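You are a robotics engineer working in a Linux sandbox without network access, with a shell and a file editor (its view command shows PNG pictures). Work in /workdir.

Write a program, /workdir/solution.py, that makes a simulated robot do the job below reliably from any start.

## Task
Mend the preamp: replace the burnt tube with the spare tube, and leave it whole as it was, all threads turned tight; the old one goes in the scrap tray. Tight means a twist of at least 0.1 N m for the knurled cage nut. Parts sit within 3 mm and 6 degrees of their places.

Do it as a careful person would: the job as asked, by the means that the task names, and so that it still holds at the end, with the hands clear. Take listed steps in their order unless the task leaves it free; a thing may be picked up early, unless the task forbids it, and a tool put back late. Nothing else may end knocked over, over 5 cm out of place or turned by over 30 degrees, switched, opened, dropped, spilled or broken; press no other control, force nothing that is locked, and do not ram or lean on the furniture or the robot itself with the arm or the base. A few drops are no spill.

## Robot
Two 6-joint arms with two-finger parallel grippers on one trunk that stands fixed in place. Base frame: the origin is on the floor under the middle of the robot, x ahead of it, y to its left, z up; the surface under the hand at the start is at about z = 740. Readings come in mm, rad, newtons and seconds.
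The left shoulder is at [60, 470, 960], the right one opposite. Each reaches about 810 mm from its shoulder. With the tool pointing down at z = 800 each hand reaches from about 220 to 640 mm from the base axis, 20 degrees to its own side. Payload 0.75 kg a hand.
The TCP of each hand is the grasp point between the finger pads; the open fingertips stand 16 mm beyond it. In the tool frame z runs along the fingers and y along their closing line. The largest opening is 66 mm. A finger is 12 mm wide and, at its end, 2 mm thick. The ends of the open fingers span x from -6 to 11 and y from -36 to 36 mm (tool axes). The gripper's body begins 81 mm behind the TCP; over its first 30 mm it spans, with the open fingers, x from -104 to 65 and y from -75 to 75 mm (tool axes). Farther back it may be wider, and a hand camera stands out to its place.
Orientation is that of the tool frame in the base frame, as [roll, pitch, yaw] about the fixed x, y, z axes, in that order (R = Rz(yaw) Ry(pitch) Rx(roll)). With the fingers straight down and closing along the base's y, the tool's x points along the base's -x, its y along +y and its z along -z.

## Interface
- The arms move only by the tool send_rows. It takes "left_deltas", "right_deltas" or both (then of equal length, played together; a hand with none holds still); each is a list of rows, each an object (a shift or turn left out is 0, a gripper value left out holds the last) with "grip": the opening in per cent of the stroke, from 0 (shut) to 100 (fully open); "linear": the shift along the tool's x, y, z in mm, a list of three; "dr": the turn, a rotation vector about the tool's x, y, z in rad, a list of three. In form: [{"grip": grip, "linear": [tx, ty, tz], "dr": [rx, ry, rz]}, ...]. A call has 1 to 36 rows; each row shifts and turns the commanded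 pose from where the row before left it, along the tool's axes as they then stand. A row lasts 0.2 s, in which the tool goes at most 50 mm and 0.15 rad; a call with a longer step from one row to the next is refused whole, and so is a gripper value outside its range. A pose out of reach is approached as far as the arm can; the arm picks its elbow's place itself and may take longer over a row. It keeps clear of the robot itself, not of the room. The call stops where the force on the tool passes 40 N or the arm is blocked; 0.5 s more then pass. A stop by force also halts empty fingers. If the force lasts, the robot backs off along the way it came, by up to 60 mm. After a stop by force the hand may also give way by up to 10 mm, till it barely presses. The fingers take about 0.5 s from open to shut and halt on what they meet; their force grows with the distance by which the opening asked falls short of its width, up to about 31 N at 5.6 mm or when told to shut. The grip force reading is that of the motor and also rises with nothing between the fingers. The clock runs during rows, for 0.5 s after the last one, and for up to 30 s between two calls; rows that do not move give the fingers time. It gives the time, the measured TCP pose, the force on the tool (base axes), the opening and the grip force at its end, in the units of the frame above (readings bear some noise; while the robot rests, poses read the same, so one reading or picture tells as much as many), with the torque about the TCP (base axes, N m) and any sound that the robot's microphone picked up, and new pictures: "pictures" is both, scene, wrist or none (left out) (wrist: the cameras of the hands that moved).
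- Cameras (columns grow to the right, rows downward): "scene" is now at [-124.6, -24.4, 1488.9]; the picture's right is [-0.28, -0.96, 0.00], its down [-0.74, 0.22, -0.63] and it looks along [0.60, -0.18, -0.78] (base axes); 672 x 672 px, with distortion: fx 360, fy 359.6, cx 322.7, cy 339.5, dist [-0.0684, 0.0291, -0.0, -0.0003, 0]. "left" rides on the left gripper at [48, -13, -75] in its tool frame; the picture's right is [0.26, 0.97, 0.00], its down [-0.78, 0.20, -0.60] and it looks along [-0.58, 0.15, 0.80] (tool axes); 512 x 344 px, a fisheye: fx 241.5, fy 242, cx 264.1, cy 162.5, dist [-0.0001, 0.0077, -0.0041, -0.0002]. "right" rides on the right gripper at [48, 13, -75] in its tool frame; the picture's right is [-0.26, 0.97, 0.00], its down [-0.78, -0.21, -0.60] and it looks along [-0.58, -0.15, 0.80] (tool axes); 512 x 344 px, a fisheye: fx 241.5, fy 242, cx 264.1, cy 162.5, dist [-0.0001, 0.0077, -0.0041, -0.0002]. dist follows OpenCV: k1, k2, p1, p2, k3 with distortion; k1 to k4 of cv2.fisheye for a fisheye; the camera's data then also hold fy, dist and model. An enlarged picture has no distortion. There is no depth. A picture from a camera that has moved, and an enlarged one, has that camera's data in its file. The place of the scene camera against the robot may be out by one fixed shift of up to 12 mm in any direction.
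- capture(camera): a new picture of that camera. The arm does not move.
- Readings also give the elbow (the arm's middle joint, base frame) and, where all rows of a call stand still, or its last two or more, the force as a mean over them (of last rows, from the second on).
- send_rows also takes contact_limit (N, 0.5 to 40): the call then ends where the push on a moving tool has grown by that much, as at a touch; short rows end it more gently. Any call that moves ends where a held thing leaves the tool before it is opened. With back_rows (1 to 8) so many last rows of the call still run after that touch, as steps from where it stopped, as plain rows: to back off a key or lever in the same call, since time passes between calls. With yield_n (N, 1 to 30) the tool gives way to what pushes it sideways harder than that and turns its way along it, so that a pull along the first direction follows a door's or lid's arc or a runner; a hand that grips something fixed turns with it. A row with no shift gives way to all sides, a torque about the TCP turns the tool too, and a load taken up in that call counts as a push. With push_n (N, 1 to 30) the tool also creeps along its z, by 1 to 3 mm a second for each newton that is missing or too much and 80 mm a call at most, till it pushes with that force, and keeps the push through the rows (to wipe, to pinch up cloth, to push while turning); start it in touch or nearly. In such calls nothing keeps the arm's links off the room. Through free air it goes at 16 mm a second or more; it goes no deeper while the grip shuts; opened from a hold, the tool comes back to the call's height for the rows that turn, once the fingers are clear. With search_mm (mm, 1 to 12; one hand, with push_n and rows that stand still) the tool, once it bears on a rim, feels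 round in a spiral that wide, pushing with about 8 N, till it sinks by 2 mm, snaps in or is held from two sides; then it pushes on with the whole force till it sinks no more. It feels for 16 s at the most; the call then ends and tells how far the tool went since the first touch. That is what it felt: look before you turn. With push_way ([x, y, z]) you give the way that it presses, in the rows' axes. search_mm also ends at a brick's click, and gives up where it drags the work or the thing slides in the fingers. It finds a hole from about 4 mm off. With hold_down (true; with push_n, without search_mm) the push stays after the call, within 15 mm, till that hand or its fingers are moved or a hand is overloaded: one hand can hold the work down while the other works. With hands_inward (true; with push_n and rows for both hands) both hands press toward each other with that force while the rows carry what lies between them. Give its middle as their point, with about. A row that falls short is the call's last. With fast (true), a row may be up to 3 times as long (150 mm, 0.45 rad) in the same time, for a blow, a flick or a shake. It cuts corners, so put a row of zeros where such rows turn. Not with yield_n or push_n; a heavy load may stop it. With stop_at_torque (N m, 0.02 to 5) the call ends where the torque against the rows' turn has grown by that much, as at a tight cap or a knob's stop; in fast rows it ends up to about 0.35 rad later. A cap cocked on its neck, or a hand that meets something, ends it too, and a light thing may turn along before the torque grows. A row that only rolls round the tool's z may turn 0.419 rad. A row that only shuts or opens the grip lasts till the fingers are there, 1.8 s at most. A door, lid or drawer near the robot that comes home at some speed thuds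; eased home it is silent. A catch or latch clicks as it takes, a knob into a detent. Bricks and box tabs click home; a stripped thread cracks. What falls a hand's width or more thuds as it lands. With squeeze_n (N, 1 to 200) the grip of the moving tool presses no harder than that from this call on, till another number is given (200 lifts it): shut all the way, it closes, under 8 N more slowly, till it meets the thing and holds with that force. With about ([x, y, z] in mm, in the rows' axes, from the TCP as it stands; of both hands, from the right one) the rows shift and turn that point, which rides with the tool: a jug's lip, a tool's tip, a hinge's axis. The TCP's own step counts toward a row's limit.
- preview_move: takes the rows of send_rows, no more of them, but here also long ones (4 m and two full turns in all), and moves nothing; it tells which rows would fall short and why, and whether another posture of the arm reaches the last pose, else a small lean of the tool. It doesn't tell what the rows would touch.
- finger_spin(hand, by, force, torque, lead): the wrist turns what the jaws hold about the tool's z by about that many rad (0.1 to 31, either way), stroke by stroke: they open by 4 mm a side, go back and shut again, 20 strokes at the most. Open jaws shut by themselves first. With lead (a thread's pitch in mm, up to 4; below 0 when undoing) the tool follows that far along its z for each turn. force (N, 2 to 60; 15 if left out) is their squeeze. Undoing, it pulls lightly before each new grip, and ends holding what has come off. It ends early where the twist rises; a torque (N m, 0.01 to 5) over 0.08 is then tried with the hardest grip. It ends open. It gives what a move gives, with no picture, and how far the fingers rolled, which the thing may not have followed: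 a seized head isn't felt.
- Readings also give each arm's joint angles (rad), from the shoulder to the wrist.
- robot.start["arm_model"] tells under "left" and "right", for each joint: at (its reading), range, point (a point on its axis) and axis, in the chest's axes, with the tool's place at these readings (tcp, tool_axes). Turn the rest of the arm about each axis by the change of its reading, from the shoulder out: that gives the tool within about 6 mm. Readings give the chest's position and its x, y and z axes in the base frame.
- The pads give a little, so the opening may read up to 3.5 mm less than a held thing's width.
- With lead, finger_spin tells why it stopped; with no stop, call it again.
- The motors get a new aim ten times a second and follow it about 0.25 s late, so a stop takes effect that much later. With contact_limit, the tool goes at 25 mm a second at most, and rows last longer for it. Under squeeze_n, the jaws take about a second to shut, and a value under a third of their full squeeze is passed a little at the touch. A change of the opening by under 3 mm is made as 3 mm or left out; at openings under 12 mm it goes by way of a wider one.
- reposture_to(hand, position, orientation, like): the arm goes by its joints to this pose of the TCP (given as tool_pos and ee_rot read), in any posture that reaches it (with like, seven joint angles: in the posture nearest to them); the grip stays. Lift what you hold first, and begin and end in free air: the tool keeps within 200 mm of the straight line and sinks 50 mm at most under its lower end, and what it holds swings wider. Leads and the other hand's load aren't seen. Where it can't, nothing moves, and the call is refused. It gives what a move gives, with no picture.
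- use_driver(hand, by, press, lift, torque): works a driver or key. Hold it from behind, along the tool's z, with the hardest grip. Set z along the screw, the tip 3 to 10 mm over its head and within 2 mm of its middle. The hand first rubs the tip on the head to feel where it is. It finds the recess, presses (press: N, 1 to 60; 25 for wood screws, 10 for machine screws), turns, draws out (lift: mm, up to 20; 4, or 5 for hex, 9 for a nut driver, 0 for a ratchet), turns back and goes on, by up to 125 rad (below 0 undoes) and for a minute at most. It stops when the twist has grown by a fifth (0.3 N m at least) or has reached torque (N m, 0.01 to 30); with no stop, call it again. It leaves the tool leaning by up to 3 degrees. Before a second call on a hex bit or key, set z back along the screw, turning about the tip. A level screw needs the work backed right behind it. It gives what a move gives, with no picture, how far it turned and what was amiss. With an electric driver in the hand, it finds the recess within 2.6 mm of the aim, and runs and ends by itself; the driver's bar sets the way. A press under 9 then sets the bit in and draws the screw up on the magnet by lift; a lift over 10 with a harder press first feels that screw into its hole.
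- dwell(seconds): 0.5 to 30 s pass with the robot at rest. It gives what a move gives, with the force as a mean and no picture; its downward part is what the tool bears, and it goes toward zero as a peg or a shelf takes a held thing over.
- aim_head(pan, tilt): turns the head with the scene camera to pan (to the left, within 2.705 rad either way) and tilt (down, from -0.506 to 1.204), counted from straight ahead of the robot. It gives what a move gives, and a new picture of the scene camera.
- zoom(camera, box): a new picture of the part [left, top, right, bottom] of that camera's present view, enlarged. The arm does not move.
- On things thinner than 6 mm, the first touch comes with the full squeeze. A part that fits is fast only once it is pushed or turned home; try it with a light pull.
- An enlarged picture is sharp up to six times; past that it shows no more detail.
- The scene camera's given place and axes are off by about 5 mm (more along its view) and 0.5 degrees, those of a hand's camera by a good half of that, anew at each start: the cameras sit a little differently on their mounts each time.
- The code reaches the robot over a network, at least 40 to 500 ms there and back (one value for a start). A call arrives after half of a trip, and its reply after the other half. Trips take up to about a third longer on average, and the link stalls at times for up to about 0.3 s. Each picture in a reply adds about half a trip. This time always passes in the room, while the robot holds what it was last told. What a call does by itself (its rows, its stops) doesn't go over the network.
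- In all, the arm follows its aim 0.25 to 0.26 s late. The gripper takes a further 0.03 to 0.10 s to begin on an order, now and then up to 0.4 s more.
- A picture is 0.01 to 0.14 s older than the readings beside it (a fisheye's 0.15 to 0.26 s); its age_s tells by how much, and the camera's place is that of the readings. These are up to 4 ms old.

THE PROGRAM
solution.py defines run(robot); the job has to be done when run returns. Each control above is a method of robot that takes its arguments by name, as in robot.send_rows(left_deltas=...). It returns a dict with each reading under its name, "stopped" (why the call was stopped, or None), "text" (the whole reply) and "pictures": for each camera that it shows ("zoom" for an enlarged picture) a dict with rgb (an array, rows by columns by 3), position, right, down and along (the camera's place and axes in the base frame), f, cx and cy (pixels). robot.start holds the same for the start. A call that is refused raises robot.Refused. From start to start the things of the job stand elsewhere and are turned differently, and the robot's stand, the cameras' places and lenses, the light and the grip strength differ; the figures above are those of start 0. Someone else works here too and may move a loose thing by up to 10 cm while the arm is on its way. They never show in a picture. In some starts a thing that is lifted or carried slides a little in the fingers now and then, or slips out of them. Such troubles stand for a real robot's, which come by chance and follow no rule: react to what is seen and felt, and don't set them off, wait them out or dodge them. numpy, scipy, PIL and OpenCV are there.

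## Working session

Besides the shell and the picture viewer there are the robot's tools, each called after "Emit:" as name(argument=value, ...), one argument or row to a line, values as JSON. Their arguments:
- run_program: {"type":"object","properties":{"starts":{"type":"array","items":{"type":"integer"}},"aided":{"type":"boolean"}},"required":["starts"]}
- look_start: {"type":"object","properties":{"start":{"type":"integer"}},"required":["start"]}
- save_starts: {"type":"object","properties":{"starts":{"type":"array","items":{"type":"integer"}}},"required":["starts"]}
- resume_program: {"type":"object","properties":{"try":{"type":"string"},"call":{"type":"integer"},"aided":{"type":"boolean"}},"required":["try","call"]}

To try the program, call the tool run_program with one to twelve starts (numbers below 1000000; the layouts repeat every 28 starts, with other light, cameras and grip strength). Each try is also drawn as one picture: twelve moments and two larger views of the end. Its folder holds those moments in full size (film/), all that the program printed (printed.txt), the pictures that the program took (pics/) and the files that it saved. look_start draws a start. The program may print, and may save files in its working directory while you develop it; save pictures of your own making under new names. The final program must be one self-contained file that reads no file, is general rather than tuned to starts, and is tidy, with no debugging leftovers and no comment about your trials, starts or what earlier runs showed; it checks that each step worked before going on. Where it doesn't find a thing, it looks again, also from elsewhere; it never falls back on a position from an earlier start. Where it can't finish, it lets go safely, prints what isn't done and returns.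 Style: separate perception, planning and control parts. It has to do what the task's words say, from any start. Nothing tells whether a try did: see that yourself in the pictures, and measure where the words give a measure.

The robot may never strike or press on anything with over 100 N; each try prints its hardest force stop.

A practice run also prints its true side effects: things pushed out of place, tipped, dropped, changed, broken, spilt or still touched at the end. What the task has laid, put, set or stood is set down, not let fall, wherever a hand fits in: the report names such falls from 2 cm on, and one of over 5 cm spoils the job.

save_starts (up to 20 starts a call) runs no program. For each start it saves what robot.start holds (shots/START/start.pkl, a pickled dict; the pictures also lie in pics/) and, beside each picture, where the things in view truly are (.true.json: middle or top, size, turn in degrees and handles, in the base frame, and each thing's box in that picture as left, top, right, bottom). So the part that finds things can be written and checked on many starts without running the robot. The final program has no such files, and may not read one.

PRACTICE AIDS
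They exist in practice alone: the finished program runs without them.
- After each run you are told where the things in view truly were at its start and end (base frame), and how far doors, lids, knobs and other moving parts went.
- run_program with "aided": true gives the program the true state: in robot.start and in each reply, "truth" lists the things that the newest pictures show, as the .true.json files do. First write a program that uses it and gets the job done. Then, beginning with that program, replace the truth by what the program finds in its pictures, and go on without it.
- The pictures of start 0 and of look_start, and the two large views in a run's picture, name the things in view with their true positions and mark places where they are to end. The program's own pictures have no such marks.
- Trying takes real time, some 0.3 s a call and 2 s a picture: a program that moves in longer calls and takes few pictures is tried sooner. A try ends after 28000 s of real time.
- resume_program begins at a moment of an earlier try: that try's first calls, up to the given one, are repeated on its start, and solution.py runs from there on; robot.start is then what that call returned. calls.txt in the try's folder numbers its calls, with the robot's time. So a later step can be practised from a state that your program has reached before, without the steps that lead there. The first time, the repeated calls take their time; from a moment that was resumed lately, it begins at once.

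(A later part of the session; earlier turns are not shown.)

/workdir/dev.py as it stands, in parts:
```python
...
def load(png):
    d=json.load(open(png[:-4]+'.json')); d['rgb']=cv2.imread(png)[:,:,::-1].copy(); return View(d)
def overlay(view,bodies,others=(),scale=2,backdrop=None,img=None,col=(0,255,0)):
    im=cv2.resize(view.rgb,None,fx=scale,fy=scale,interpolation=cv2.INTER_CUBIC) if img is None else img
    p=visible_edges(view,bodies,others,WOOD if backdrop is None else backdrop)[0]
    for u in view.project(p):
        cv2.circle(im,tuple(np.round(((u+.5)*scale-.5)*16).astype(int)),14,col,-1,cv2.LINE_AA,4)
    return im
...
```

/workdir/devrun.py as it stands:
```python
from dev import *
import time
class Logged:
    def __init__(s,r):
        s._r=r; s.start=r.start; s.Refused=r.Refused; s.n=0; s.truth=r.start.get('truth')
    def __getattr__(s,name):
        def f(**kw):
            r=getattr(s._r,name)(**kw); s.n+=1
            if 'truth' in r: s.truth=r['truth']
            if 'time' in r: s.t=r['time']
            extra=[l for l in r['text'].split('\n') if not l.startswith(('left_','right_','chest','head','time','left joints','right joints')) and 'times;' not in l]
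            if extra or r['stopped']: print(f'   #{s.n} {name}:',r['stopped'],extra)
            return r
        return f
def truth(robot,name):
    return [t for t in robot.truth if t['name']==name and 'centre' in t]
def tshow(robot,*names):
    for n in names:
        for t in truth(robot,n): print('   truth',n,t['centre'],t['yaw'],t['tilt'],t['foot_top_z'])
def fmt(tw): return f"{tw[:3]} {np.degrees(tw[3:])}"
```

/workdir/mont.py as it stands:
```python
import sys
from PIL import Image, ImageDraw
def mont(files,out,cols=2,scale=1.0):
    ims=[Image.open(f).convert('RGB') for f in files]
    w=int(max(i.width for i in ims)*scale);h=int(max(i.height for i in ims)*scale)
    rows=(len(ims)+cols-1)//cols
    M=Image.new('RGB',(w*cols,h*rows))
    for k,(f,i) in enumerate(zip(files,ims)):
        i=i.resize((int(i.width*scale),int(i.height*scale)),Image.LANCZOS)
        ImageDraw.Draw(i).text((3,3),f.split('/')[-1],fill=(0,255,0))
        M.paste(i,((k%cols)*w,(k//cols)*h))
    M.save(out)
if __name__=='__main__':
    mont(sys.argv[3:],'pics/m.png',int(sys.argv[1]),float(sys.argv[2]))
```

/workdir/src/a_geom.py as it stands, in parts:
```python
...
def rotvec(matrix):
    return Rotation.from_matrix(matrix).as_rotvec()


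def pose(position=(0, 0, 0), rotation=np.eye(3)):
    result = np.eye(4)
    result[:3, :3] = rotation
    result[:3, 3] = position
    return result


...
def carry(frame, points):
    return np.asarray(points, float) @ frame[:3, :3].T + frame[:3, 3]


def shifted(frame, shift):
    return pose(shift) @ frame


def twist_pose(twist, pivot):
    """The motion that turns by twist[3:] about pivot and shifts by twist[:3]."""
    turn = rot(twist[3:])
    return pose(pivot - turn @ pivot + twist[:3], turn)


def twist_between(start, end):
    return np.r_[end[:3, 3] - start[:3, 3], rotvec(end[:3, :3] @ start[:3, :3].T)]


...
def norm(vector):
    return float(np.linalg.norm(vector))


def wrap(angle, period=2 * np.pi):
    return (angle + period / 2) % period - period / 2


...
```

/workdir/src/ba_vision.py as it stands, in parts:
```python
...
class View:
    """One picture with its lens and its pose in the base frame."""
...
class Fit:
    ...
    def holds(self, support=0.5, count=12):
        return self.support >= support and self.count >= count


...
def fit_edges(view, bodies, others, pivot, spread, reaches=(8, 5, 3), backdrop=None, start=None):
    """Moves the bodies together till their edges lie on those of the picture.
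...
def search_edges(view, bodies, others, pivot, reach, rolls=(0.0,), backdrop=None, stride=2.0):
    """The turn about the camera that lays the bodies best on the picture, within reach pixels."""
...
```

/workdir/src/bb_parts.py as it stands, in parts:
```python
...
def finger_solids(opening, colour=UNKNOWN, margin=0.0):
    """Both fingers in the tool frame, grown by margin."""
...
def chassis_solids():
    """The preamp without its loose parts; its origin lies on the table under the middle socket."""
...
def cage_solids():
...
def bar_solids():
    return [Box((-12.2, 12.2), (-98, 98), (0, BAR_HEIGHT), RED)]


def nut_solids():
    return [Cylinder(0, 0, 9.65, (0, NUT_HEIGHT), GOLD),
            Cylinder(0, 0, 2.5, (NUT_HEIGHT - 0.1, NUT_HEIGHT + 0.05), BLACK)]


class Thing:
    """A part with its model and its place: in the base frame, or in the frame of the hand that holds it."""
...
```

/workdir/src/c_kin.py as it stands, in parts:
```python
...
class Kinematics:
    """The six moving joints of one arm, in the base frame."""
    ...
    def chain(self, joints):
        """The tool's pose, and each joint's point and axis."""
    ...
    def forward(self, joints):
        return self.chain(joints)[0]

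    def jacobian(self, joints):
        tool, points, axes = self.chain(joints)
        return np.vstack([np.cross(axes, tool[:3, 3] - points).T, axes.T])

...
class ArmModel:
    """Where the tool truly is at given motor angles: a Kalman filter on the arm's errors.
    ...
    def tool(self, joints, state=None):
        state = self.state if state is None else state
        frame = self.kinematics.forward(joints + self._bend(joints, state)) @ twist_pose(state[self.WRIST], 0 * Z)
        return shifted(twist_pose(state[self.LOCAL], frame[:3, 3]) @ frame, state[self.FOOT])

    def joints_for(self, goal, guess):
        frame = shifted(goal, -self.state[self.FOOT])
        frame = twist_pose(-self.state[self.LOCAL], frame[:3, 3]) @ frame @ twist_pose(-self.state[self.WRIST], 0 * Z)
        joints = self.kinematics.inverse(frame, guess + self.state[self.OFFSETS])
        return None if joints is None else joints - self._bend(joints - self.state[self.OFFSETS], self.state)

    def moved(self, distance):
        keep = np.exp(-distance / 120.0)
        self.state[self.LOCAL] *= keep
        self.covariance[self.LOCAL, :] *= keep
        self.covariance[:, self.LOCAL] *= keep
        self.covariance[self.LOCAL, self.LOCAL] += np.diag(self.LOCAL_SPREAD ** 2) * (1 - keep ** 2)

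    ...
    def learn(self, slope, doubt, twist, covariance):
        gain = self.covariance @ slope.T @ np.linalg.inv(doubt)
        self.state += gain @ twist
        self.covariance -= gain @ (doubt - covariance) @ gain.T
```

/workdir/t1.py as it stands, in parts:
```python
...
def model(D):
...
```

```bash
cd /workdir && cat runs/011_start2/printed.txt | cut -c1-400 | head -56
```

```text
   #1 capture: None ['taken']
   #2 capture: None ['taken']
zero   cmd [0. 0. 0.] act [ 2.02 -0.55  6.61] [ 2.1 15.4 -0.3] q [ 0.3  6.8 10.2  2.1 -1.6  0.4] lag [ -0.3  -6.8 -10.2  -2.1   1.6  -0.4] [-10.4, 10.3, -2.3]
zero   cmd [0. 0. 0.] act [ 1.95 -0.55  6.84] [ 2.1 15.8 -0.3] q [ 0.3  7.6  9.7  2.1 -1.5  0.4] lag [-0.3 -7.6 -9.7 -2.1  1.5 -0.4] [-9.9, 10.3, -1.0]
zero   cmd [0. 0. 0.] act [ 1.76 -0.5   6.79] [ 2.  15.5 -0.4] q [ 0.2  8.2  8.5  2.1 -1.1  0.4] lag [-0.2 -8.2 -8.5 -2.1  1.1 -0.4] [-10.3, 9.0, -2.2]
zero   cmd [0. 0. 0.] act [ 1.73 -0.44  6.78] [ 2.  15.4 -0.5] q [ 0.1  8.2  8.4  2.  -1.2  0.4] lag [-0.1 -8.2 -8.4 -2.   1.2 -0.4] [-9.2, 8.6, -0.9]
tan+   cmd [-0.   0.4  0. ] act [ 1.73 -0.44  6.78] [ 2.  15.4 -0.5] q [ 0.1  8.2  8.4  2.  -1.2  0.4] lag [-0.8 -8.2 -8.4 -2.   1.2 -1.1] [-9.3, 8.4, -1.5]
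tan+   cmd [-0.   0.8  0. ] act [ 1.7  -0.38  6.86] [ 2.  15.4 -0.5] q [-0.   8.4  8.4  2.  -1.3  0.4] lag [-1.5 -8.4 -8.4 -2.   1.3 -1.9] [-7.6, 7.6, -1.1]
tan+   cmd [-0.   1.2  0. ] act [1.74 0.01 6.94] [ 1.7 15.7 -1. ] q [-0.7  8.5  8.5  1.7 -1.3  0.2] lag [-1.6 -8.4 -8.5 -1.7  1.3 -2.5] [-4.6, 3.1, -0.4]
tan+   cmd [-0.   1.6  0. ] act [1.74 0.59 7.1 ] [ 1.8 15.9 -0.4] q [-1.8  8.7  8.6  1.8 -1.4 -1.6] lag [-1.2 -8.7 -8.6 -1.8  1.4 -1.5] [-4.3, 2.7, 0.5]
tan+   cmd [-0.  2.  0.] act [1.67 1.04 7.1 ] [ 1.5 15.7 -0.9] q [-2.6  8.8  8.4  1.5 -1.5 -1.8] lag [-1.3 -8.8 -8.4 -1.5  1.5 -2. ] [-3.3, 2.0, 1.3]
tan+   cmd [-0.   2.4  0. ] act [1.71 1.1  7.18] [ 1.5 15.9 -1. ] q [-2.7  8.9  8.5  1.5 -1.5 -1.8] lag [-1.9 -8.9 -8.6 -1.5  1.5 -2.8] [-3.1, 2.1, 1.6]
tan+   cmd [-0.   2.8  0. ] act [1.81 2.4  7.12] [ 1.9 16.8 -0.7] q [-5.3  9.2  7.7  1.9 -0.1 -4.7] lag [-0.  -9.2 -7.8 -1.9  0.2 -0.6] [-8.8, 7.4, -1.9]
tan+   cmd [-0.   3.2  0. ] act [1.77 2.5  7.19] [ 2.  16.8 -1.4] q [-5.5  9.4  7.7  2.  -0.3 -4.3] lag [-0.6 -9.4 -7.7 -2.   0.3 -1.9] [-7.4, 6.4, -1.0]
tan+   cmd [-0.   3.6  0. ] act [1.66 2.56 7.14] [ 2.  16.8 -1.5] q [-5.6  9.9  6.6  1.9  0.3 -4.3] lag [-1.2 -9.9 -6.7 -1.9 -0.3 -2.6] [-7.7, 7.4, -0.6]
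tan+   cmd [-0.  4.  0.] act [1.63 3.68 7.22] [ 1.8 16.8 -1. ] q [-7.7 10.1  6.5  1.7  0.2 -6.8] lag [  0.1 -10.   -6.6  -1.7  -0.1  -0.8] [-8.3, 6.8, -1.3]
tan+   cmd [-0.   4.4  0. ] act [1.6  3.78 7.22] [ 1.9 16.7 -1.7] q [-7.9 10.1  6.5  1.8  0.1 -6.4] lag [ -0.5 -10.1  -6.6  -1.8  -0.1  -2.1] [-8.4, 6.3, -0.8]
tan+   cmd [-0.   4.8  0. ] act [1.68 3.78 7.35] [ 1.9 17.3 -1.7] q [-7.9 10.3  6.5  1.8  0.4 -6.4] lag [ -1.2 -10.3  -6.7  -1.8  -0.3  -2.8] [-7.6, 6.6, -1.5]
tan+   cmd [-0.   5.2  0. ] act [1.64 4.21 7.4 ] [ 1.9 17.1 -0.3] q [-8.7 10.4  6.6  1.8  0.2 -8.6] lag [ -1.2 -10.3  -6.7  -1.8  -0.1  -1.4] [0.1, -0.5, 3.2]
tan+   cmd [-0.   5.6  0. ] act [1.68 4.26 7.48] [ 1.9 17.4 -0.4] q [-8.8 10.5  6.7  1.7  0.2 -8.6] lag [ -1.9 -10.4  -6.9  -1.7  -0.1  -2.1] [-0.7, 0.2, 2.0]
tan+   cmd [-0.  6.  0.] act [1.63 4.43 7.64] [ 1.8 17.7 -0.6] q [-9.1 11.1  6.2  1.6  0.4 -8.7] lag [ -2.3 -10.9  -6.5  -1.6  -0.3  -2.8] [-2.5, 3.0, 0.1]
tan+   cmd [-0.   6.4  0. ] act [1.67 5.13 7.72] [ 1.9 18.  -0.9] q [-10.5  11.2   6.3   1.8   0.5  -9.8] lag [ -1.7 -11.   -6.6  -1.8  -0.3  -2.5] [-0.9, 0.9, 1.2]
tan-   cmd [-0.  6.  0.] act [1.67 5.13 7.8 ] [ 1.9 18.1 -0.9] q [-10.5  11.3   6.4   1.8   0.4  -9.8] lag [ -1.  -11.2  -6.6  -1.8  -0.3  -1.7] [-2.2, 2.0, 1.6]
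tan-   cmd [-0.   5.6  0. ] act [1.61 5.13 7.8 ] [ 1.9 17.8 -0.9] q [-10.5  11.4   6.2   1.8   0.3  -9.8] lag [ -0.2 -11.3  -6.4  -1.8  -0.2  -0.9] [-1.7, 2.0, 0.3]
tan-   cmd [-0.   5.2  0. ] act [1.72 5.19 7.94] [ 1.9 18.5 -0.9] q [-10.6  11.6   6.4   1.7   0.6  -9.8] lag [  0.7 -11.5  -6.6  -1.7  -0.5  -0.1] [-0.2, 0.2, 2.0]
tan-   cmd [-0.   4.8  0. ] act [1.75 5.13 7.94] [ 1.9 18.6 -0.9] q [-10.5  11.5   6.5   1.8   0.7  -9.8] lag [  1.3 -11.4  -6.6  -1.8  -0.6   0.6] [-10.9, 11.2, -2.9]
tan-   cmd [-0.   4.4  0. ] act [1.75 5.13 7.94] [ 1.9 18.6 -0.9] q [-10.5  11.5   6.5   1.8   0.7  -9.8] lag [  2.1 -11.4  -6.6  -1.8  -0.6   1.4] [-9.4, 10.4, -3.1]
tan-   cmd [-0.  4.  0.] act [1.57 5.07 7.76] [ 2.  18.5 -0.8] q [-10.4  12.2   4.8   1.8   1.6  -9.7] lag [  2.8 -12.1  -4.9  -1.8  -1.6   2.1] [-14.8, 13.8, -5.1]
tan-   cmd [-0.   3.6  0. ] act [1.53 5.02 7.68] [ 2.  18.3 -0.7] q [-10.3  12.1   4.6   1.8   1.6  -9.7] lag [  3.4 -12.   -4.7  -1.8  -1.6   2.8] [-12.7, 13.6, -4.6]
tan-   cmd [-0.   3.2  0. ] act [1.52 4.17 7.63] [ 2.  18.1  0.5] q [-8.7 11.9  4.8  1.9  1.4 -9.3] lag [  2.6 -11.9  -4.8  -1.9  -1.4   3.2] [-8.4, 9.2, -1.4]
tan-   cmd [-0.   2.8  0. ] act [1.45 4.07 7.82] [ 1.9 18.4  1.2] q [-8.5 12.6  4.1  1.8  1.7 -9.8] lag [  3.1 -12.6  -4.2  -1.8  -1.7   4.4] [-8.7, 9.2, -2.2]
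tan-   cmd [-0.   2.4  0. ] act [1.41 4.02 7.81] [ 2.  18.3  1.2] q [-8.4 12.6  4.1  1.8  1.6 -9.7] lag [  3.8 -12.6  -4.1  -1.8  -1.6   5.2] [-8.1, 7.9, -1.7]
tan-   cmd [-0.  2.  0.] act [1.21 3.71 7.86] [ 1.9 17.9  1.7] q [-7.8 13.2  3.2  1.8  1.5 -9.6] lag [  4.  -13.2  -3.2  -1.8  -1.5   5.8] [-9.4, 8.5, -1.5]
tan-   cmd [-0.   1.6  0. ] act [1.17 3.18 7.86] [ 2.1 17.8  1.6] q [-6.9 13.3  3.1  2.   1.5 -8.6] lag [  3.8 -13.3  -3.1  -2.   -1.4   5.5] [-8.9, 10.4, -3.0]
tan-   cmd [-0.   1.2  0. ] act [1.16 2.51 7.7 ] [ 1.9 17.6  1.1] q [-5.5 13.   3.   1.8  1.6 -6.8] lag [  3.2 -13.   -3.   -1.8  -1.6   4.5] [-9.5, 10.8, -2.6]
tan-   cmd [-0.   0.8  0. ] act [1.13 2.46 7.62] [ 1.9 17.3  1.2] q [-5.4 12.9  2.9  1.8  1.5 -6.7] lag [  3.9 -12.9  -2.9  -1.8  -1.5   5.2] [-9.3, 9.2, -2.1]
tan-   cmd [-0.   0.4  0. ] act [0.95 2.4  7.56] [ 2.  17.1  1.3] q [-5.3 13.5  1.7  1.9  2.  -6.7] lag [  4.5 -13.5  -1.6  -1.9  -2.    6. ] [-9.2, 9.4, -1.3]
tan-   cmd [0. 0. 0.] act [1.2  1.68 8.02] [ 1.7 18.2  0.9] q [-3.9 13.5  3.3  1.7  1.4 -4.9] lag [  3.9 -13.5  -3.3  -1.7  -1.4   4.9] [3.4, -3.5, 3.7]
tan-   cmd [ 0.  -0.4  0. ] act [1.28 1.03 8.21] [ 1.7 18.8  1.5] q [-2.6 13.7  3.5  1.7  1.6 -4.3] lag [  3.4 -13.7  -3.5  -1.7  -1.6   5. ] [6.6, -5.2, 4.4]
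tan-   cmd [-0.  -0.8  0. ] act [1.35 0.8  8.21] [ 1.8 19.   1.8] q [-2.2 13.6  3.7  1.8  1.7 -4.2] lag [  3.8 -13.6  -3.7  -1.8  -1.7   5.7] [5.7, -5.1, 4.1]
tan-   cmd [ 0.  -1.2  0. ] act [1.61 0.36 8.77] [ 1.9 20.6  0.9] q [-1.4 14.1  4.8  1.9  1.7 -2.5] lag [  3.7 -14.1  -4.8  -1.9  -1.7   4.8] [7.3, -6.1, 4.5]
tan-   cmd [ 0.  -1.6  0. ] act [ 1.58 -0.14  8.85] [ 1.9 20.6  0.9] q [-0.5 14.2  4.8  1.9  1.6 -1.5] lag [  3.5 -14.2  -4.8  -1.9  -1.6   4.6] [-5.1, 5.6, -1.4]
tan5   cmd [ 0.  -0.6  0. ] act [ 1.61 -0.19  8.93] [ 2.  20.8  1. ] q [-0.4 14.3  4.9  1.9  1.6 -1.5] lag [  1.5 -14.3  -4.9  -1.9  -1.6   2.6] [2.2, -3.3, 2.7]
tan5   cmd [0.  0.4 0. ] act [ 1.54 -0.19  9.25] [ 2.  21.3  1. ] q [-0.4 15.2  4.4  1.9  1.7 -1.5] lag [ -0.4 -15.2  -4.4  -1.9  -1.7   0.7] [-6.0, 5.4, -1.3]
tan5   cmd [0.  1.4 0. ] act [1.64 1.29 9.18] [ 2.  21.5 -0.6] q [-3.2 14.9  4.6  1.9  2.  -2.7] lag [  0.5 -14.9  -4.6  -1.9  -2.    0. ] [-2.8, 1.8, 1.6]
tan5   cmd [0.  2.4 0. ] act [1.61 1.39 9.33] [ 2.1 21.7 -1.3] q [-3.4 15.2  4.6  2.   1.8 -2.2] lag [ -1.2 -15.2  -4.7  -2.   -1.8  -2.4] [-2.2, 0.9, 0.4]
tan5   cmd [0.  3.4 0. ] act [1.69 2.61 9.63] [ 2.  22.4 -1.6] q [-5.7 15.7  4.8  1.9  1.9 -4.3] lag [ -0.8 -15.7  -4.9  -1.9  -1.9  -2.2] [-3.6, 4.5, -0.4]
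tan5   cmd [0.  4.4 0. ] act [1.85 3.28 9.84] [ 2.3 22.8 -1.1] q [-7.1 15.4  6.1  2.1  1.3 -6.1] lag [ -1.3 -15.3  -6.2  -2.1  -1.3  -2.3] [-2.2, 0.0, 0.9]
tan5   cmd [0.  5.4 0. ] act [1.7  3.46 9.7 ] [ 2.  22.6 -0.7] q [-7.3 15.8  4.8  1.8  1.9 -6.7] lag [ -3.  -15.7  -5.1  -1.8  -1.8  -3.6] [-5.0, 3.1, -0.7]
tan5   cmd [0.  6.4 0. ] act [1.7  5.13 9.63] [ 2.  22.4 -0.9] q [-10.5  15.7   4.8   1.8   1.9  -9.8] lag [ -1.7 -15.5  -5.1  -1.8  -1.8  -2.5] [-3.9, 3.7, -1.3]
rad    cmd [0.6 6.4 0. ] act [ 2.33  5.3  10.6 ] [ 1.9 25.1 -1.1] q [-10.8  15.7   8.2   1.6   1.3  -9.8] lag [ -1.4 -18.2  -3.8  -1.6  -3.1  -2.4] [8.2, -8.3, 4.7]
rad    cmd [1.2 6.4 0. ] act [ 2.3   5.35 10.79] [ 1.9 25.  -1.1] q [-10.9  15.8   8.6   1.6   0.6  -9.9] lag [ -1.4 -21.    0.5  -1.6  -4.5  -2.4] [8.0, -8.2, 4.6]
rad    cmd [1.8 6.4 0. ] act [ 2.86  5.35 11.52] [ 1.9 27.3 -1.1] q [-10.9  15.7  11.2   1.6   0.4  -9.9] lag [ -1.4 -23.6   2.5  -1.6  -6.3  -2.4] [8.8, -9.6, 4.6]
rad    cmd [2.4 6.4 0. ] act [ 2.98  5.41 12.05] [ 1.8 27.5 -1.2] q [-11.   15.5  13.4   1.6  -1.4  -9.9] lag [ -1.3 -26.    5.   -1.6  -6.5  -2.4] [9.9, -10.1, 3.8]
rad    cmd [3.  6.4 0. ] act [ 3.73  5.35 13.88] [ 1.9 29.9 -1.2] q [-10.9  15.1  20.2   1.6  -5.4  -9.9] lag [ -1.4 -28.3   2.8  -1.6  -4.4  -2.4] [10.1, -11.2, 2.9]
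rad    cmd [3.6 6.4 0. ] act [ 5.37  5.73 16.93] [ 1.9 36.3 -0.2] q [-11.6  14.9  30.9   1.5  -9.5 -11.5] lag [ -0.7 -30.7  -3.4  -1.5  -2.2  -0.8] [12.8, -13.6, 3.0]
```

```bash
cd /workdir
cat > src/d_hand.py <<'EOF'
# ======================================================================
# Control: one arm with its gripper and camera
# ======================================================================

STROKE = 66.0
STIFFNESS = np.array([110.0, 120.0, 220.0, 42.0, 60.0, 14.0])
SELF_STEERING = {"push_n", "yield_n"}


class Setback(Exception):
    """A step did not work."""


class Link:
    """The line to the robot; it hands each reply's readings to both hands."""

    def __init__(self, robot):
        self.robot, self.reply, self.hands = robot, robot.start, []

    def call(self, control, **arguments):
        try:
            reply = getattr(self.robot, control)(**arguments)
        except self.robot.Refused as refusal:
            raise Setback(f"the robot refused {control}: {refusal}") from refusal
        if "left_tool_pos" in reply:
            self.reply = reply
            for hand in self.hands:
                hand.read(reply)
        return reply


class Arm:
    """Moves one soft arm. Each motor's aim is led ahead of its joint by what friction and load take."""

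    def __init__(self, link, side):
        self.link, self.side, self.sign = link, side, 1 if side == "left" else -1
        start = link.reply
        chest = pose(start["chest position"], np.array(start["chest axes"], float).T)
        self.kinematics = Kinematics(link.robot.start["arm_model"][side], chest)
        self.model = ArmModel(self.kinematics)
        self.joints = None
        self.read(start)
        self.aim = self.felt_aim()
        link.hands.append(self)

    def read(self, reply):
        turn = Rotation.from_euler("xyz", reply[self.side + "_ee_rot"]).as_matrix()
        told = pose(reply[self.side + "_tool_pos"], turn)
        joints = np.array(reply[self.side + "_joint angles"], float)[JOINTS]
        scale = np.array([6, 6, 6, 900, 900, 900.0])
        slope = self.kinematics.jacobian(joints) * scale[:, None]
        miss = twist_between(self.kinematics.forward(joints), told) * scale
        joints += np.linalg.solve(slope.T @ slope + 1500.0 ** 2 * np.eye(6), slope.T @ miss)
        if self.joints is not None:
            self.model.moved(norm((joints - self.joints) * [500, 500, 330, 200, 200, 100]))
        self.joints = joints
        self.opening = float(reply[self.side + "_grip_width"])
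        self.squeeze = float(reply[self.side + "_grip_force"])
        self.force = np.array(reply[self.side + "_wrist_force"], float)
        self.torque = np.array(reply[self.side + "_ft_torque"], float)

    @property
    def frame(self):
        return self.model.tool(self.joints)

    @property
    def position(self):
        return self.frame[:3, 3]

    def miss(self, goal):
        return twist_between(self.frame, goal)

    def band(self, joints):
        """The leads at which each joint just moves backwards and forwards."""
        points = self.kinematics.chain(joints)[1]
        reach = norm((points[4] - points[1])[:2])
        return np.array([[-3.5, -14 - 0.062 * reach, -12.5, -2.5, -5.5, -4], [2.5, -2.5, 2.5, 3.5, 3.5, 4]]) / 1000

    def felt_aim(self):
        """The motors' aim as their torques tell it."""
        _, points, axes = self.kinematics.chain(self.joints)
        torques = np.r_[(np.cross(points[4] - points[:3], self.force) * axes[:3]).sum(1) / 1000,
                        axes[3:] @ self.torque - [0, 0, 0]]
        return self.joints + self.band(self.joints).mean(0) - (torques - [0, 0.7, 0.2, 0, 0, 0]) / STIFFNESS

    def solve(self, goal, guess=None):
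        """Motor angles that truly put the tool at goal, or None."""
        joints = self.model.joints_for(goal, self.joints if guess is None else guess)
        if joints is None:
            return None
        joints[5] = wrap(joints[5])
        limits = self.kinematics.limits
        return joints if ((joints > limits[:, 0] + 0.04) & (joints < limits[:, 1] - 0.04)).all() else None

    def rows(self, aims):
        """Rows through the aims, split where a step is too long for one."""
        rows, before = [], self.aim
        for aim in aims:
            step = twist_between(self.kinematics.forward(before), self.kinematics.forward(aim))
            only_rolls = np.abs(aim - before)[:5].max() < 1e-9
            count = int(max(norm(step[:3]) / 46, norm(step[3:]) / (0.41 if only_rolls else 0.143))) + 1
            frames = [self.kinematics.forward(before + (aim - before) * part / count) for part in range(count + 1)]
            for first, second in zip(frames, frames[1:]):
                step = inv(first) @ second
                row = {"linear": step[:3, 3].tolist(), "dr": rotvec(step[:3, :3]).tolist()}
                rows.append({"dr": [0.0, 0.0, row["dr"][2]]} if only_rolls else row)
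            before = aim
        return rows

    def send(self, rows, aim=None, **options):
        """Plays rows that end at aim; tells whether all of them ran."""
        whole = True
        for first in range(0, len(rows), 36):
            reply = self.link.call("send_rows", **{self.side + "_deltas": rows[first:first + 36]}, **options)
            if reply["stopped"] or "out of reach" in reply["text"]:
                whole = False
                break
        if not whole or SELF_STEERING & set(options):
            self.aim = self.felt_aim()
        elif aim is not None:
            self.aim = aim
        return whole

    def drive(self, aims, rest=0, **options):
        return self.send(self.rows(aims) + [{}] * rest, aims[-1], **options)

    def lead_for(self, joints, force):
        """The further lead that makes the tool push with force."""
        return self.kinematics.jacobian(joints)[:3].T @ force / 1000 / STIFFNESS

    def follow(self, postures, push=None, rest=0, **options):
        """Takes the joints through the postures; with push (N) the tool is expected to touch something."""
        start, band = self.joints, self.band(self.joints)
        lead, before, aims = np.clip(self.aim - start, *band), start, []
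        for joints in postures:
            way, band = joints - before, self.band(joints)
            lead = lead + np.clip(np.where(way > 0, band[1], band[0]) - lead, -30 * abs(way), 30 * abs(way))
            aims.append(joints + lead + (0 if push is None else self.lead_for(joints, push)))
            before = joints
        whole = self.drive(aims, rest, **options)
        if whole and push is None:
            arrived = (np.abs(self.joints - start) > 0.004) & (np.abs(lead - band).min(0) < 0.001)
            self.aim = self.aim + np.where(arrived, 0.5, 0) * (self.joints + lead - self.aim)
            self.aim = np.clip(self.aim, self.joints + band[0] - 0.012, self.joints + band[1] + 0.012)
        return whole

    def line(self, goals, pace):
        """Postures along straight lines through the goals, at most pace mm apart."""
        postures, frame = [self.joints], self.frame
        for goal in goals:
            twist = twist_between(frame, goal)
            count = int(max(norm(twist[:3]) / pace, norm(twist[3:]) / min(0.12, pace / 150))) + 1
            for part in (np.arange(count) + 1) / count:
                joints = self.solve(twist_pose(twist * part, frame[:3, 3]) @ frame, postures[-1])
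                if joints is None or np.abs(joints - postures[-1]).max() > 1.0:
                    raise Setback(f"the {self.side} hand cannot reach {goal[:3, 3].round()}")
                postures.append(joints)
            frame = goal
        return postures[1:]

    def glide(self, *goals, pace=20.0, **options):
        return self.follow(self.line(goals, pace), **options)

    def swing(self, joints, pace=36.0):
        """Goes to a posture along a straight line in joint space."""
        for _ in range(3):
            way = joints - self.joints
            frames = [self.kinematics.forward(self.joints + way * part) for part in np.linspace(0, 1, 13)]
            steps = np.array([twist_between(before, after) for before, after in zip(frames, frames[1:])])
            length = np.linalg.norm(steps[:, :3], axis=1).max() / pace
            turn = np.linalg.norm(steps[:, 3:], axis=1).max() / 0.125
            count = int(12 * max(length, turn)) + 1
            if self.follow([self.joints + way * (i + 1) / count for i in range(count)]):
                return
            if self.link.reply["stopped"]:
                raise Setback(f"the {self.side} arm was stopped on its way: {self.link.reply['stopped']}")

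    def relax(self):
        """Aims at the middle of each joint's friction, where the arm neither pushes nor creeps."""
        self.drive([self.joints + self.band(self.joints).mean(0)])

    def settle(self, goal, point=0 * Z, tolerance=0.5, height=1.2, tilt=0.012, tries=7):
        """Brings a point of the tool to where goal has it; the last millimetres are the wrist's."""
        weights = np.array([1, 1, tolerance / height] + [tolerance / tilt] * 3)
        for attempt in range(tries + 1):
            here = carry(self.frame, point)
            miss = np.r_[carry(goal, point) - here, self.miss(goal)[3:]] * weights
            if max(norm(miss[:2]), abs(miss[2]), norm(miss[3:])) < tolerance or attempt == tries:
                return miss / weights
            slope = self.kinematics.jacobian(self.joints)
            slope[:3] += np.cross(slope[3:].T, here - self.position).T
            slope *= weights[:, None]
            for used in ([3, 4, 5], [0, 3, 4, 5], [0, 1, 3, 4, 5], [0, 2, 3, 4, 5], list(range(6))):
                step = np.zeros(6)
                step[used] = np.linalg.solve(slope[:, used].T @ slope[:, used] + 9 * np.eye(len(used)),
                                             slope[:, used].T @ miss)
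                if norm(miss - slope @ step) < 0.7 * tolerance:
                    break
            self.nudge(step)

    def nudge(self, step):
        start, band = self.joints, self.band(self.joints)
        moving = np.abs(step) > 0.0008
        lead = np.where(moving, np.where(step > 0, band[1], band[0]), band.mean(0))
        if self.drive([start + step * moving + lead], rest=1):
            self.aim = self.aim + np.where(moving, 0.6, 0) * np.clip(self.joints + lead - self.aim, -0.012, 0.012)

    def roll(self, angle, pace=0.41, **options):
        count = int(abs(angle) / pace) + 1
        return self.drive([self.aim + np.eye(6)[5] * angle * (i + 1) / count for i in range(count)], **options)


class Hand(Arm):
    """An arm with its fingers and its camera."""

    def __init__(self, link, side):
        super().__init__(link, side)
        picture = link.call("capture", camera=side)["pictures"][side]
        self.mount = inv(self.kinematics.forward(self.joints)) @ View(picture).frame

    def grip(self, opening, rest=0, **options):
        return self.send([{"grip": float(np.clip(100 * opening / STROKE, 0, 100))}] + [{}] * rest, **options)

    def fingers(self, margin=1.5):
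        return finger_solids(self.opening, margin=margin), self.frame

    def view(self, box=None):
        if box is None:
            view = View(self.link.call("capture", camera=self.side)["pictures"][self.side])
        else:
            view = View(self.link.call("zoom", camera=self.side, box=[int(edge) for edge in box])["pictures"]["zoom"])
        view.frame = self.frame @ self.mount
        return view

    def find_mount(self, openings=(66, 24)):
        """Measures where the camera sits against the fingertips."""
        views = []
        for opening in openings:
            self.grip(opening, rest=1)
            views.append((self.view((150, 50, 380, 204)), self.opening))
        spread, supports = np.array([2.5, 2.5, 2.5, 0.005, 0.005, 0.005]), []
        doubt, pivot = np.diag(spread ** 2), self.mount[:3, 3].copy()
        for view, opening in views:
            view.frame = self.mount
            bodies = [(finger_solids(opening, BLACK), np.eye(4))]
            start = None if supports else search_edges(view, bodies, [], 12 * Z, 36)
            fit = fit_edges(view, bodies, [], pivot, doubt, (24, 14, 8, 5, 3), start=start)
            supports.append(fit.support)
            if fit.holds(0.6):
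                self.mount, doubt = inv(fit.motion) @ self.mount, fit.covariance
        return min(supports) >= 0.6

    def register(self, view, landmarks, others):
        """Corrects the arm's model by where the landmarks show in its camera's view."""
        pivot = carry(view.frame, 170 * Z)
        slope, doubt = self.model.doubt(self.joints, pivot)
        others = list(others) + [self.fingers(2.5)]
        blur = view.focal[0] * np.sqrt(np.trace(doubt[:3, :3])) / 170
        start, reaches = None, (8, 5, 3)
        if blur > 5:
            rolls = (-0.07, -0.035, 0, 0.035, 0.07) if doubt[5, 5] > 0.02 ** 2 else (0,)
            start = search_edges(view, landmarks, others, pivot, min(44, 3 * blur), rolls)
            reaches = (10, 8, 5, 3)
        fit = fit_edges(view, landmarks, others, pivot, doubt, reaches, start=start)
        if fit.holds(0.45, 40):
            self.model.learn(slope, doubt, -fit.twist, fit.covariance)
            view.frame = self.frame @ self.mount
        return fit
EOF
cat > solution.py <<'EOF'
import sys; sys.path.insert(0,'/workdir')
from devrun import *
def run(robot):
    robot=Logged(robot); link=Link(robot)
    L,R=Hand(link,'left'),Hand(link,'right')
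    c=truth(robot,'burnt tube')[0]['centre']; P=pose((c[0],c[1],740))
    ch=Thing('chassis',chassis_solids(),P); cage=Thing('cage',cage_solids(),shifted(P,Z*CAGE_FOOT)); bar=Thing('bar',bar_solids(),shifted(P,Z*BAR_FOOT))
    nuts=[Thing('nut',nut_solids(),shifted(P,[0,s*88,NUT_FOOT])) for s in (1,-1)]
    marks=[ch,cage,bar]+nuts
    def look(H):
        v=H.view(); b=H.frame; f=H.register(v,[m.body for m in marks],[]); print('look',robot.n,f.count,round(f.support,2),fmt(twist_between(b,H.frame)))
        cv2.imwrite(f'look{robot.n:03}.jpg',overlay(v,[m.body for m in marks],[H.fingers()])[:,:,::-1]); return v
    R.swing(R.solve(pose((280,-330,1050),DOWN)))
    L.swing(L.solve(pose((330,330,900),DOWN)))
    m0=L.mount.copy(); print(L.find_mount(),fmt(twist_between(m0,L.mount))); L.grip(30)
    for p,yaw in (((c[0],c[1]+60,980),-45),((c[0],c[1]+88,950),60),((c[0],c[1]+88,940),-60)):
        G=pose(p,rot(Z*yaw*DEG)@DOWN); L.swing(L.solve(G)); print('swing',fmt(L.miss(G))); L.relax(); look(L)
    G=pose(nuts[0].frame[:3,3]+Z*17,rot(Z*-60*DEG)@DOWN)
    L.glide(shifted(G,16*Z),pace=8);print('glide',fmt(L.miss(shifted(G,16*Z))))
    n=robot.n; print('settle',fmt(L.settle(shifted(G,16*Z))),robot.n-n)
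    look(L)
    L.glide(G,pace=4); print('down',fmt(L.miss(G)))
    n=robot.n; print('settle',fmt(L.settle(G)),robot.n-n)
    L.relax(); look(L); print('down',fmt(L.miss(G)),L.joints)
    L.roll(2.8-L.joints[5]); print('rolled',fmt(L.miss(G)),L.joints); look(L);print('rolled',fmt(L.miss(G)))
    for k in range(8):
        L.grip(0,squeeze_n=20); print('grip',L.opening,L.squeeze,fmt(L.miss(G)),robot.t)
        L.roll(-5.6); print('turned',L.opening,fmt(L.miss(G)),L.torque,L.joints[5],robot.t)
        z=L.position[2]; L.glide(shifted(L.frame,6*Z),pace=3,push=0*Z); rise=L.position[2]-z; print('rise',rise,L.force)
        look(L); tshow(robot,'knurled cage nut')
        if rise>4: break
        L.relax(); L.grip(30); L.roll(2.8-L.joints[5])
    L.glide(shifted(L.frame,30*Z),pace=5); look(L); L.view((180,60,340,200)); tshow(robot,'knurled cage nut')
EOF
```

```text
(no output)
```

Emit:
run_program(
  starts=[1],
  aided=true,
)

```text
start 1: the program ran to its end; ended at 54 s after 44 calls; force stops 0; side effects: none; picture: runs/012_start1/film.png
truly, at the start (base frame, mm): clamp bar middle [407.0, 60.0, 868.0], turned -90.0 degrees; tube cage middle [407.0, 60.0, 841.0], turned -90.0 degrees; left tube middle [407.0, 107.0, 830.0], turned -90.0 degrees; spare tube middle [347.0, 368.0, 754.0], turned -138.0 degrees; right tube middle [407.0, 13.0, 830.0], turned -90.0 degrees; knurled cage nut middle [407.0, 148.0, 881.0], turned -90.0 degrees; knurled cage nut middle [407.0, -28.0, 881.0], turned -90.0 degrees; burnt tube middle [407.0, 60.0, 830.0], turned -90.0 degrees; scrap tray top [455.0, -174.0, 744.0], turned -77.0 degrees; tube stand middle [418.0, 239.0, 749.0], turned -53.0 degrees; tube preamp middle [445.0, 60.0, 811.0], turned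 -90.0 degrees; scrap tray middle [455.0, -174.0, 753.0], turned -77.0 degrees; preamp leaflet middle [717.0, 111.0, 873.0], turned -71.0 degrees
truly, at the end (base frame, mm): clamp bar middle [411.0, 60.0, 868.0], turned -92.0 degrees; tube cage middle [411.0, 60.0, 841.0], turned -92.0 degrees; left tube middle [412.0, 107.0, 830.0], turned -92.0 degrees; spare tube middle [347.0, 368.0, 754.0], turned -138.0 degrees; right tube middle [409.0, 13.0, 830.0], turned -92.0 degrees; knurled cage nut middle [413.0, 148.0, 881.0], turned -121.0 degrees; knurled cage nut middle [408.0, -28.0, 881.0], turned -92.0 degrees; burnt tube middle [411.0, 60.0, 830.0], turned -92.0 degrees; scrap tray top [455.0, -174.0, 744.0], turned -77.0 degrees; tube preamp middle [449.0, 59.0, 811.0], turned -92.0 degrees; tube stand middle [418.0, 239.0, 749.0], turned -53.0 degrees; preamp leaflet middle [717.0, 111.0, 873.0], turned -71.0 degrees; scrap tray middle [455.0, -174.0, 753.0], turned -77.0 degrees
   #1 capture: None ['taken']
   #2 capture: None ['taken']
True [-3.59  2.34  0.12] [-0.06 -0.07 -0.42]
swing [ 0.47 -2.5   5.59] [-0.02 -0.28 -0.23]
   #12 capture: None ['taken']
look 12 400 0.78 [-1.61 -5.19 10.11] [-2.79 -1.44  3.08]
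swing [-0.5  -0.17  0.06] [0.06 0.23 0.3 ]
   #15 capture: None ['taken']
look 15 315 0.73 [-0.35  1.32 -0.54] [-0.03  0.23 -0.03]
swing [-0.17 -0.16  2.43] [-0.33 -0.15 -0.15]
   #18 capture: None ['taken']
look 18 285 0.7 [-0.27  0.03  0.28] [-0.19 -0.2   0.07]
glide [-0.82  0.25 -0.9 ] [-0.09 -0.2   0.26]
settle [ 0.06  0.06 -0.43] [-0.26 -0.22 -0.02] 6
   #26 capture: None ['taken']
look 26 250 0.65 [ 0.44  0.26 -0.28] [-0.08 -0.07  0.02]
down [ 1.02  0.94 -2.1 ] [ 0.04 -0.15  0.11]
settle [-0.03  0.39 -0.02] [ 0.02 -0.19  0.05] 6
   #35 capture: None ['taken']
look 35 214 0.58 [-0.05  0.06  0.14] [-0.05 -0.03 -0.01]
down [ 0.14  0.29 -0.15] [ 0.06 -0.18  0.07] [ 0.75  0.51  1.41 -0.02  1.27 -0.36]
rolled [ 0.53 -0.25 -0.2 ] [  1.14  -0.31 179.93] [ 0.75  0.51  1.41 -0.02  1.27  2.79]
   #37 capture: None ['taken']
look 37 267 0.71 [ 0.07 -0.03  0.03] [ 0.26  0.35 -0.02]
rolled [ 0.47 -0.22 -0.24] [  1.69  -0.72 179.94]
grip 18.5 17.7 [ 0.2  -0.16 -0.44] [  1.56  -0.79 179.3 ] 46.6
   #39 send_rows: stopped in row 9 (left hand): the held thing left the tool; the commanded pose is now the measured one ['stopped in row 9 (left hand): the held thing left the tool; the commanded pose is now the measured one']
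turned 0.0 [ -0.52 -13.31  -1.27] [-1.82 -1.35  9.99] [-0.19 -0.35 -0.06] -0.5389578481473479 49.5
rise 4.754396826264383 [-1.1  0.6 -8.3]
   #41 capture: None ['taken']
look 41 64 0.33 [0. 0. 0.] [0. 0. 0.]
   truth knurled cage nut [413.0, 148.0, 881.0] -121.0 0 [875.0, 887.0]
   truth knurled cage nut [408.0, -28.0, 881.0] -92.0 0 [875.0, 887.0]
   #43 capture: None ['taken']
look 43 60 0.16 [0. 0. 0.] [0. 0. 0.]
   truth knurled cage nut [413.0, 148.0, 881.0] -121.0 0 [875.0, 887.0]
   truth knurled cage nut [408.0, -28.0, 881.0] -92.0 0 [875.0, 887.0]
```

```bash
cd /workdir && grep -v "'taken'" runs/012_start1/printed.txt | cut -c1-300
```

```text
True [-3.59  2.34  0.12] [-0.06 -0.07 -0.42]
swing [ 0.47 -2.5   5.59] [-0.02 -0.28 -0.23]
look 12 400 0.78 [-1.61 -5.19 10.11] [-2.79 -1.44  3.08]
swing [-0.5  -0.17  0.06] [0.06 0.23 0.3 ]
look 15 315 0.73 [-0.35  1.32 -0.54] [-0.03  0.23 -0.03]
swing [-0.17 -0.16  2.43] [-0.33 -0.15 -0.15]
look 18 285 0.7 [-0.27  0.03  0.28] [-0.19 -0.2   0.07]
glide [-0.82  0.25 -0.9 ] [-0.09 -0.2   0.26]
settle [ 0.06  0.06 -0.43] [-0.26 -0.22 -0.02] 6
look 26 250 0.65 [ 0.44  0.26 -0.28] [-0.08 -0.07  0.02]
down [ 1.02  0.94 -2.1 ] [ 0.04 -0.15  0.11]
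settle [-0.03  0.39 -0.02] [ 0.02 -0.19  0.05] 6
look 35 214 0.58 [-0.05  0.06  0.14] [-0.05 -0.03 -0.01]
down [ 0.14  0.29 -0.15] [ 0.06 -0.18  0.07] [ 0.75  0.51  1.41 -0.02  1.27 -0.36]
rolled [ 0.53 -0.25 -0.2 ] [  1.14  -0.31 179.93] [ 0.75  0.51  1.41 -0.02  1.27  2.79]
look 37 267 0.71 [ 0.07 -0.03  0.03] [ 0.26  0.35 -0.02]
rolled [ 0.47 -0.22 -0.24] [  1.69  -0.72 179.94]
grip 18.5 17.7 [ 0.2  -0.16 -0.44] [  1.56  -0.79 179.3 ] 46.6
   #39 send_rows: stopped in row 9 (left hand): the held thing left the tool; the commanded pose is now the measured one ['stopped in row 9 (left hand): the held thing left the tool; the commanded pose is now the measured one']
turned 0.0 [ -0.52 -13.31  -1.27] [-1.82 -1.35  9.99] [-0.19 -0.35 -0.06] -0.5389578481473479 49.5
rise 4.754396826264383 [-1.1  0.6 -8.3]
look 41 64 0.33 [0. 0. 0.] [0. 0. 0.]
   truth knurled cage nut [413.0, 148.0, 881.0] -121.0 0 [875.0, 887.0]
   truth knurled cage nut [408.0, -28.0, 881.0] -92.0 0 [875.0, 887.0]
look 43 60 0.16 [0. 0. 0.] [0. 0. 0.]
   truth knurled cage nut [413.0, 148.0, 881.0] -121.0 0 [875.0, 887.0]
   truth knurled cage nut [408.0, -28.0, 881.0] -92.0 0 [875.0, 887.0]
```

```bash
cd /workdir && ls runs/012_start1 runs/012_start1/pics runs/012_start1/film && python3 mont.py 2 0.8 runs/012_start1/look035.jpg runs/012_start1/look037.jpg runs/012_start1/look041.jpg runs/012_start1/look026.jpg
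```

```text
runs/012_start1:
calls.txt
film
film.png
look012.jpg
look015.jpg
look018.jpg
look026.jpg
look035.jpg
look037.jpg
look041.jpg
look043.jpg
pics
printed.txt
solution.py

runs/012_start1/film:
00_0s.png
01_6s.png
02_11s.png
03_17s.png
04_22s.png
05_28s.png
06_28s.png
07_34s.png
08_40s.png
09_45s.png
10_51s.png
11_54s.png

runs/012_start1/pics:
000_left.json
000_left.png
000_right.json
000_right.png
000_scene.json
000_scene.png
001_left.json
001_left.png
002_right.json
002_right.png
007_zoom.json
007_zoom.png
009_zoom.json
009_zoom.png
014_left.json
014_left.png
018_left.json
018_left.png
022_left.json
022_left.png
031_left.json
031_left.png
042_left.json
042_left.png
044_left.json
044_left.png
050_left.json
050_left.png
052_left.json
052_left.png
053_zoom.json
053_zoom.png
```

View /workdir/pics/m.png

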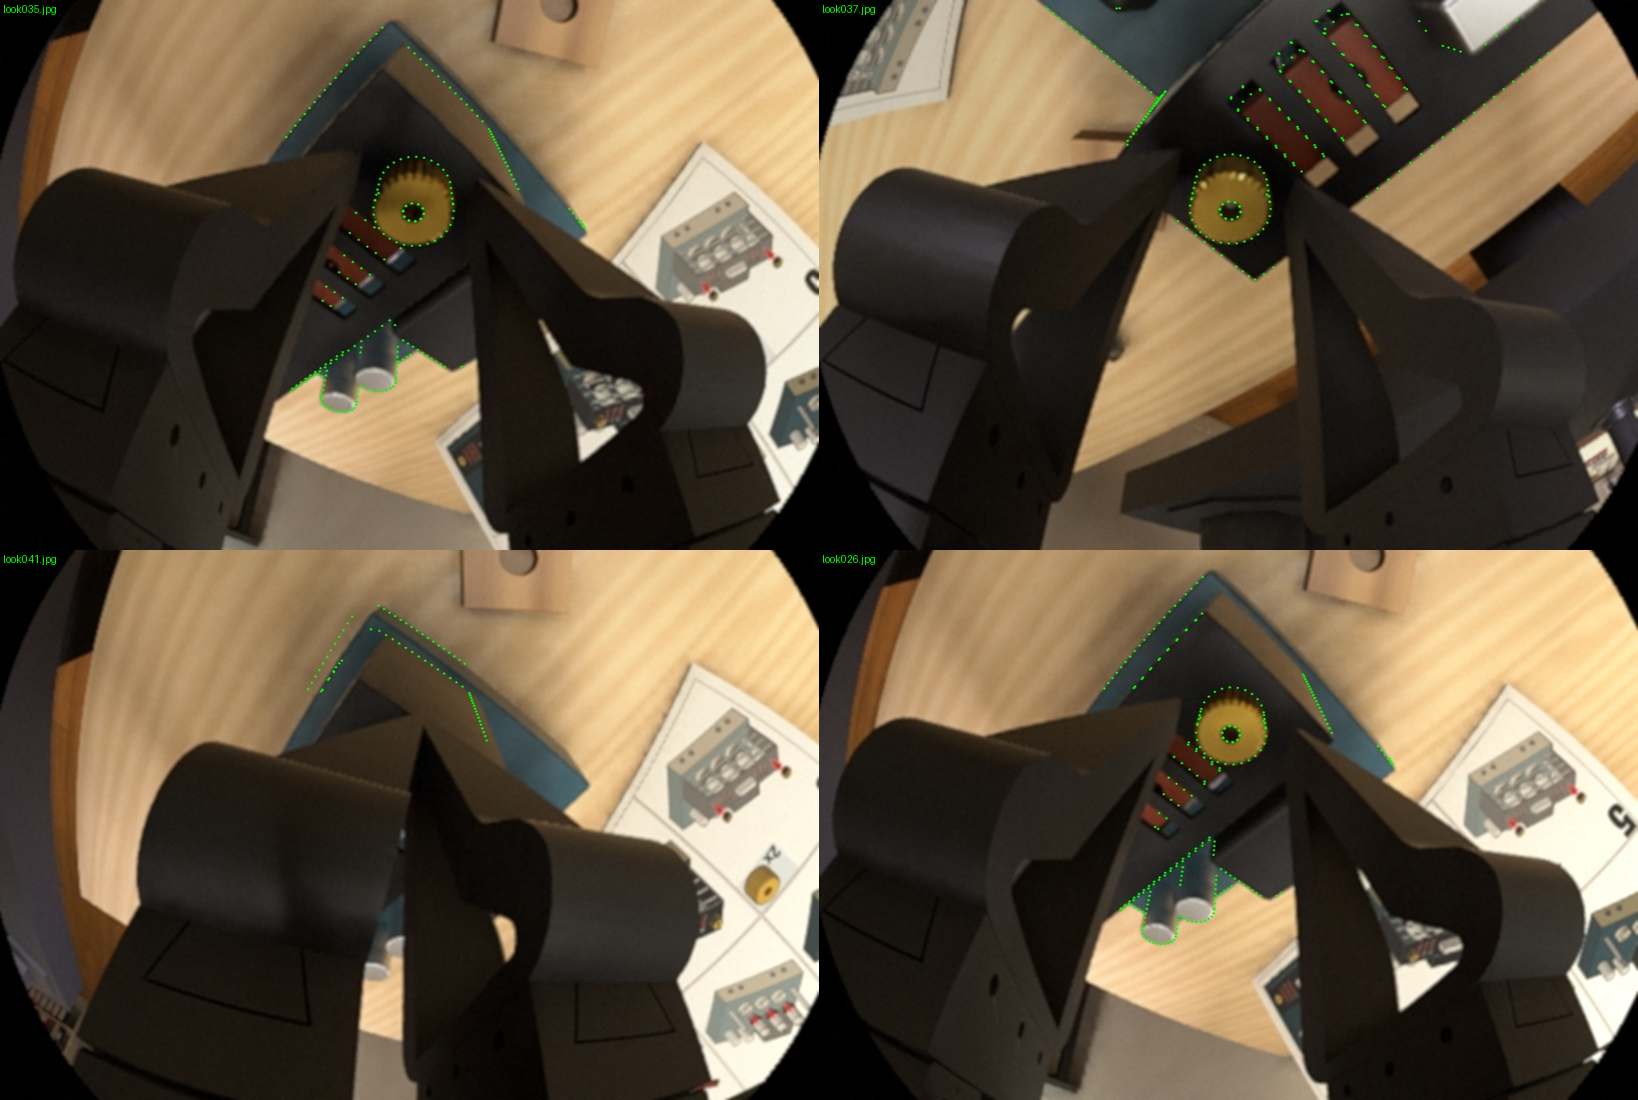

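```bash
cd /workdir
cat >> devrun.py <<'EOF'
def checkpoint(robot,link,tag,obj):
    r=link.robot; rep=link.reply; link.robot=None; link.reply=None
    pickle.dump((robot.n,link,obj),open(f'ck_{tag}.pkl','wb')); link.robot=r; link.reply=rep
    print('CHECKPOINT',tag,'call',robot.n,'t',robot.t)
def restore(robot,path):
    n,link,obj=pickle.load(open('/workdir/runs/'+path,'rb')); robot.n=n; link.robot=robot; link.reply=robot.start
    robot.t=robot.start.get('time',0)
    return link,obj
EOF
sed -i "s/if extra or r\['stopped'\]/if (extra and extra!=['taken']) or r['stopped']/" devrun.py
python3 - <<'EOF'
s=open('/workdir/solution.py').read()
s=s.replace("    L.roll(2.8-L.joints[5]); print('rolled'","    checkpoint(robot,link,'nut',marks)\n    L.roll(-2.8-L.joints[5]); print('rolled'").replace("L.roll(-5.6)","L.roll(5.6)").replace("L.roll(2.8-L.joints[5])","L.roll(-2.8-L.joints[5])").replace("squeeze_n=20","squeeze_n=30")
open('/workdir/solution.py','w').write(s)
EOF
```

```text
(no output)
```

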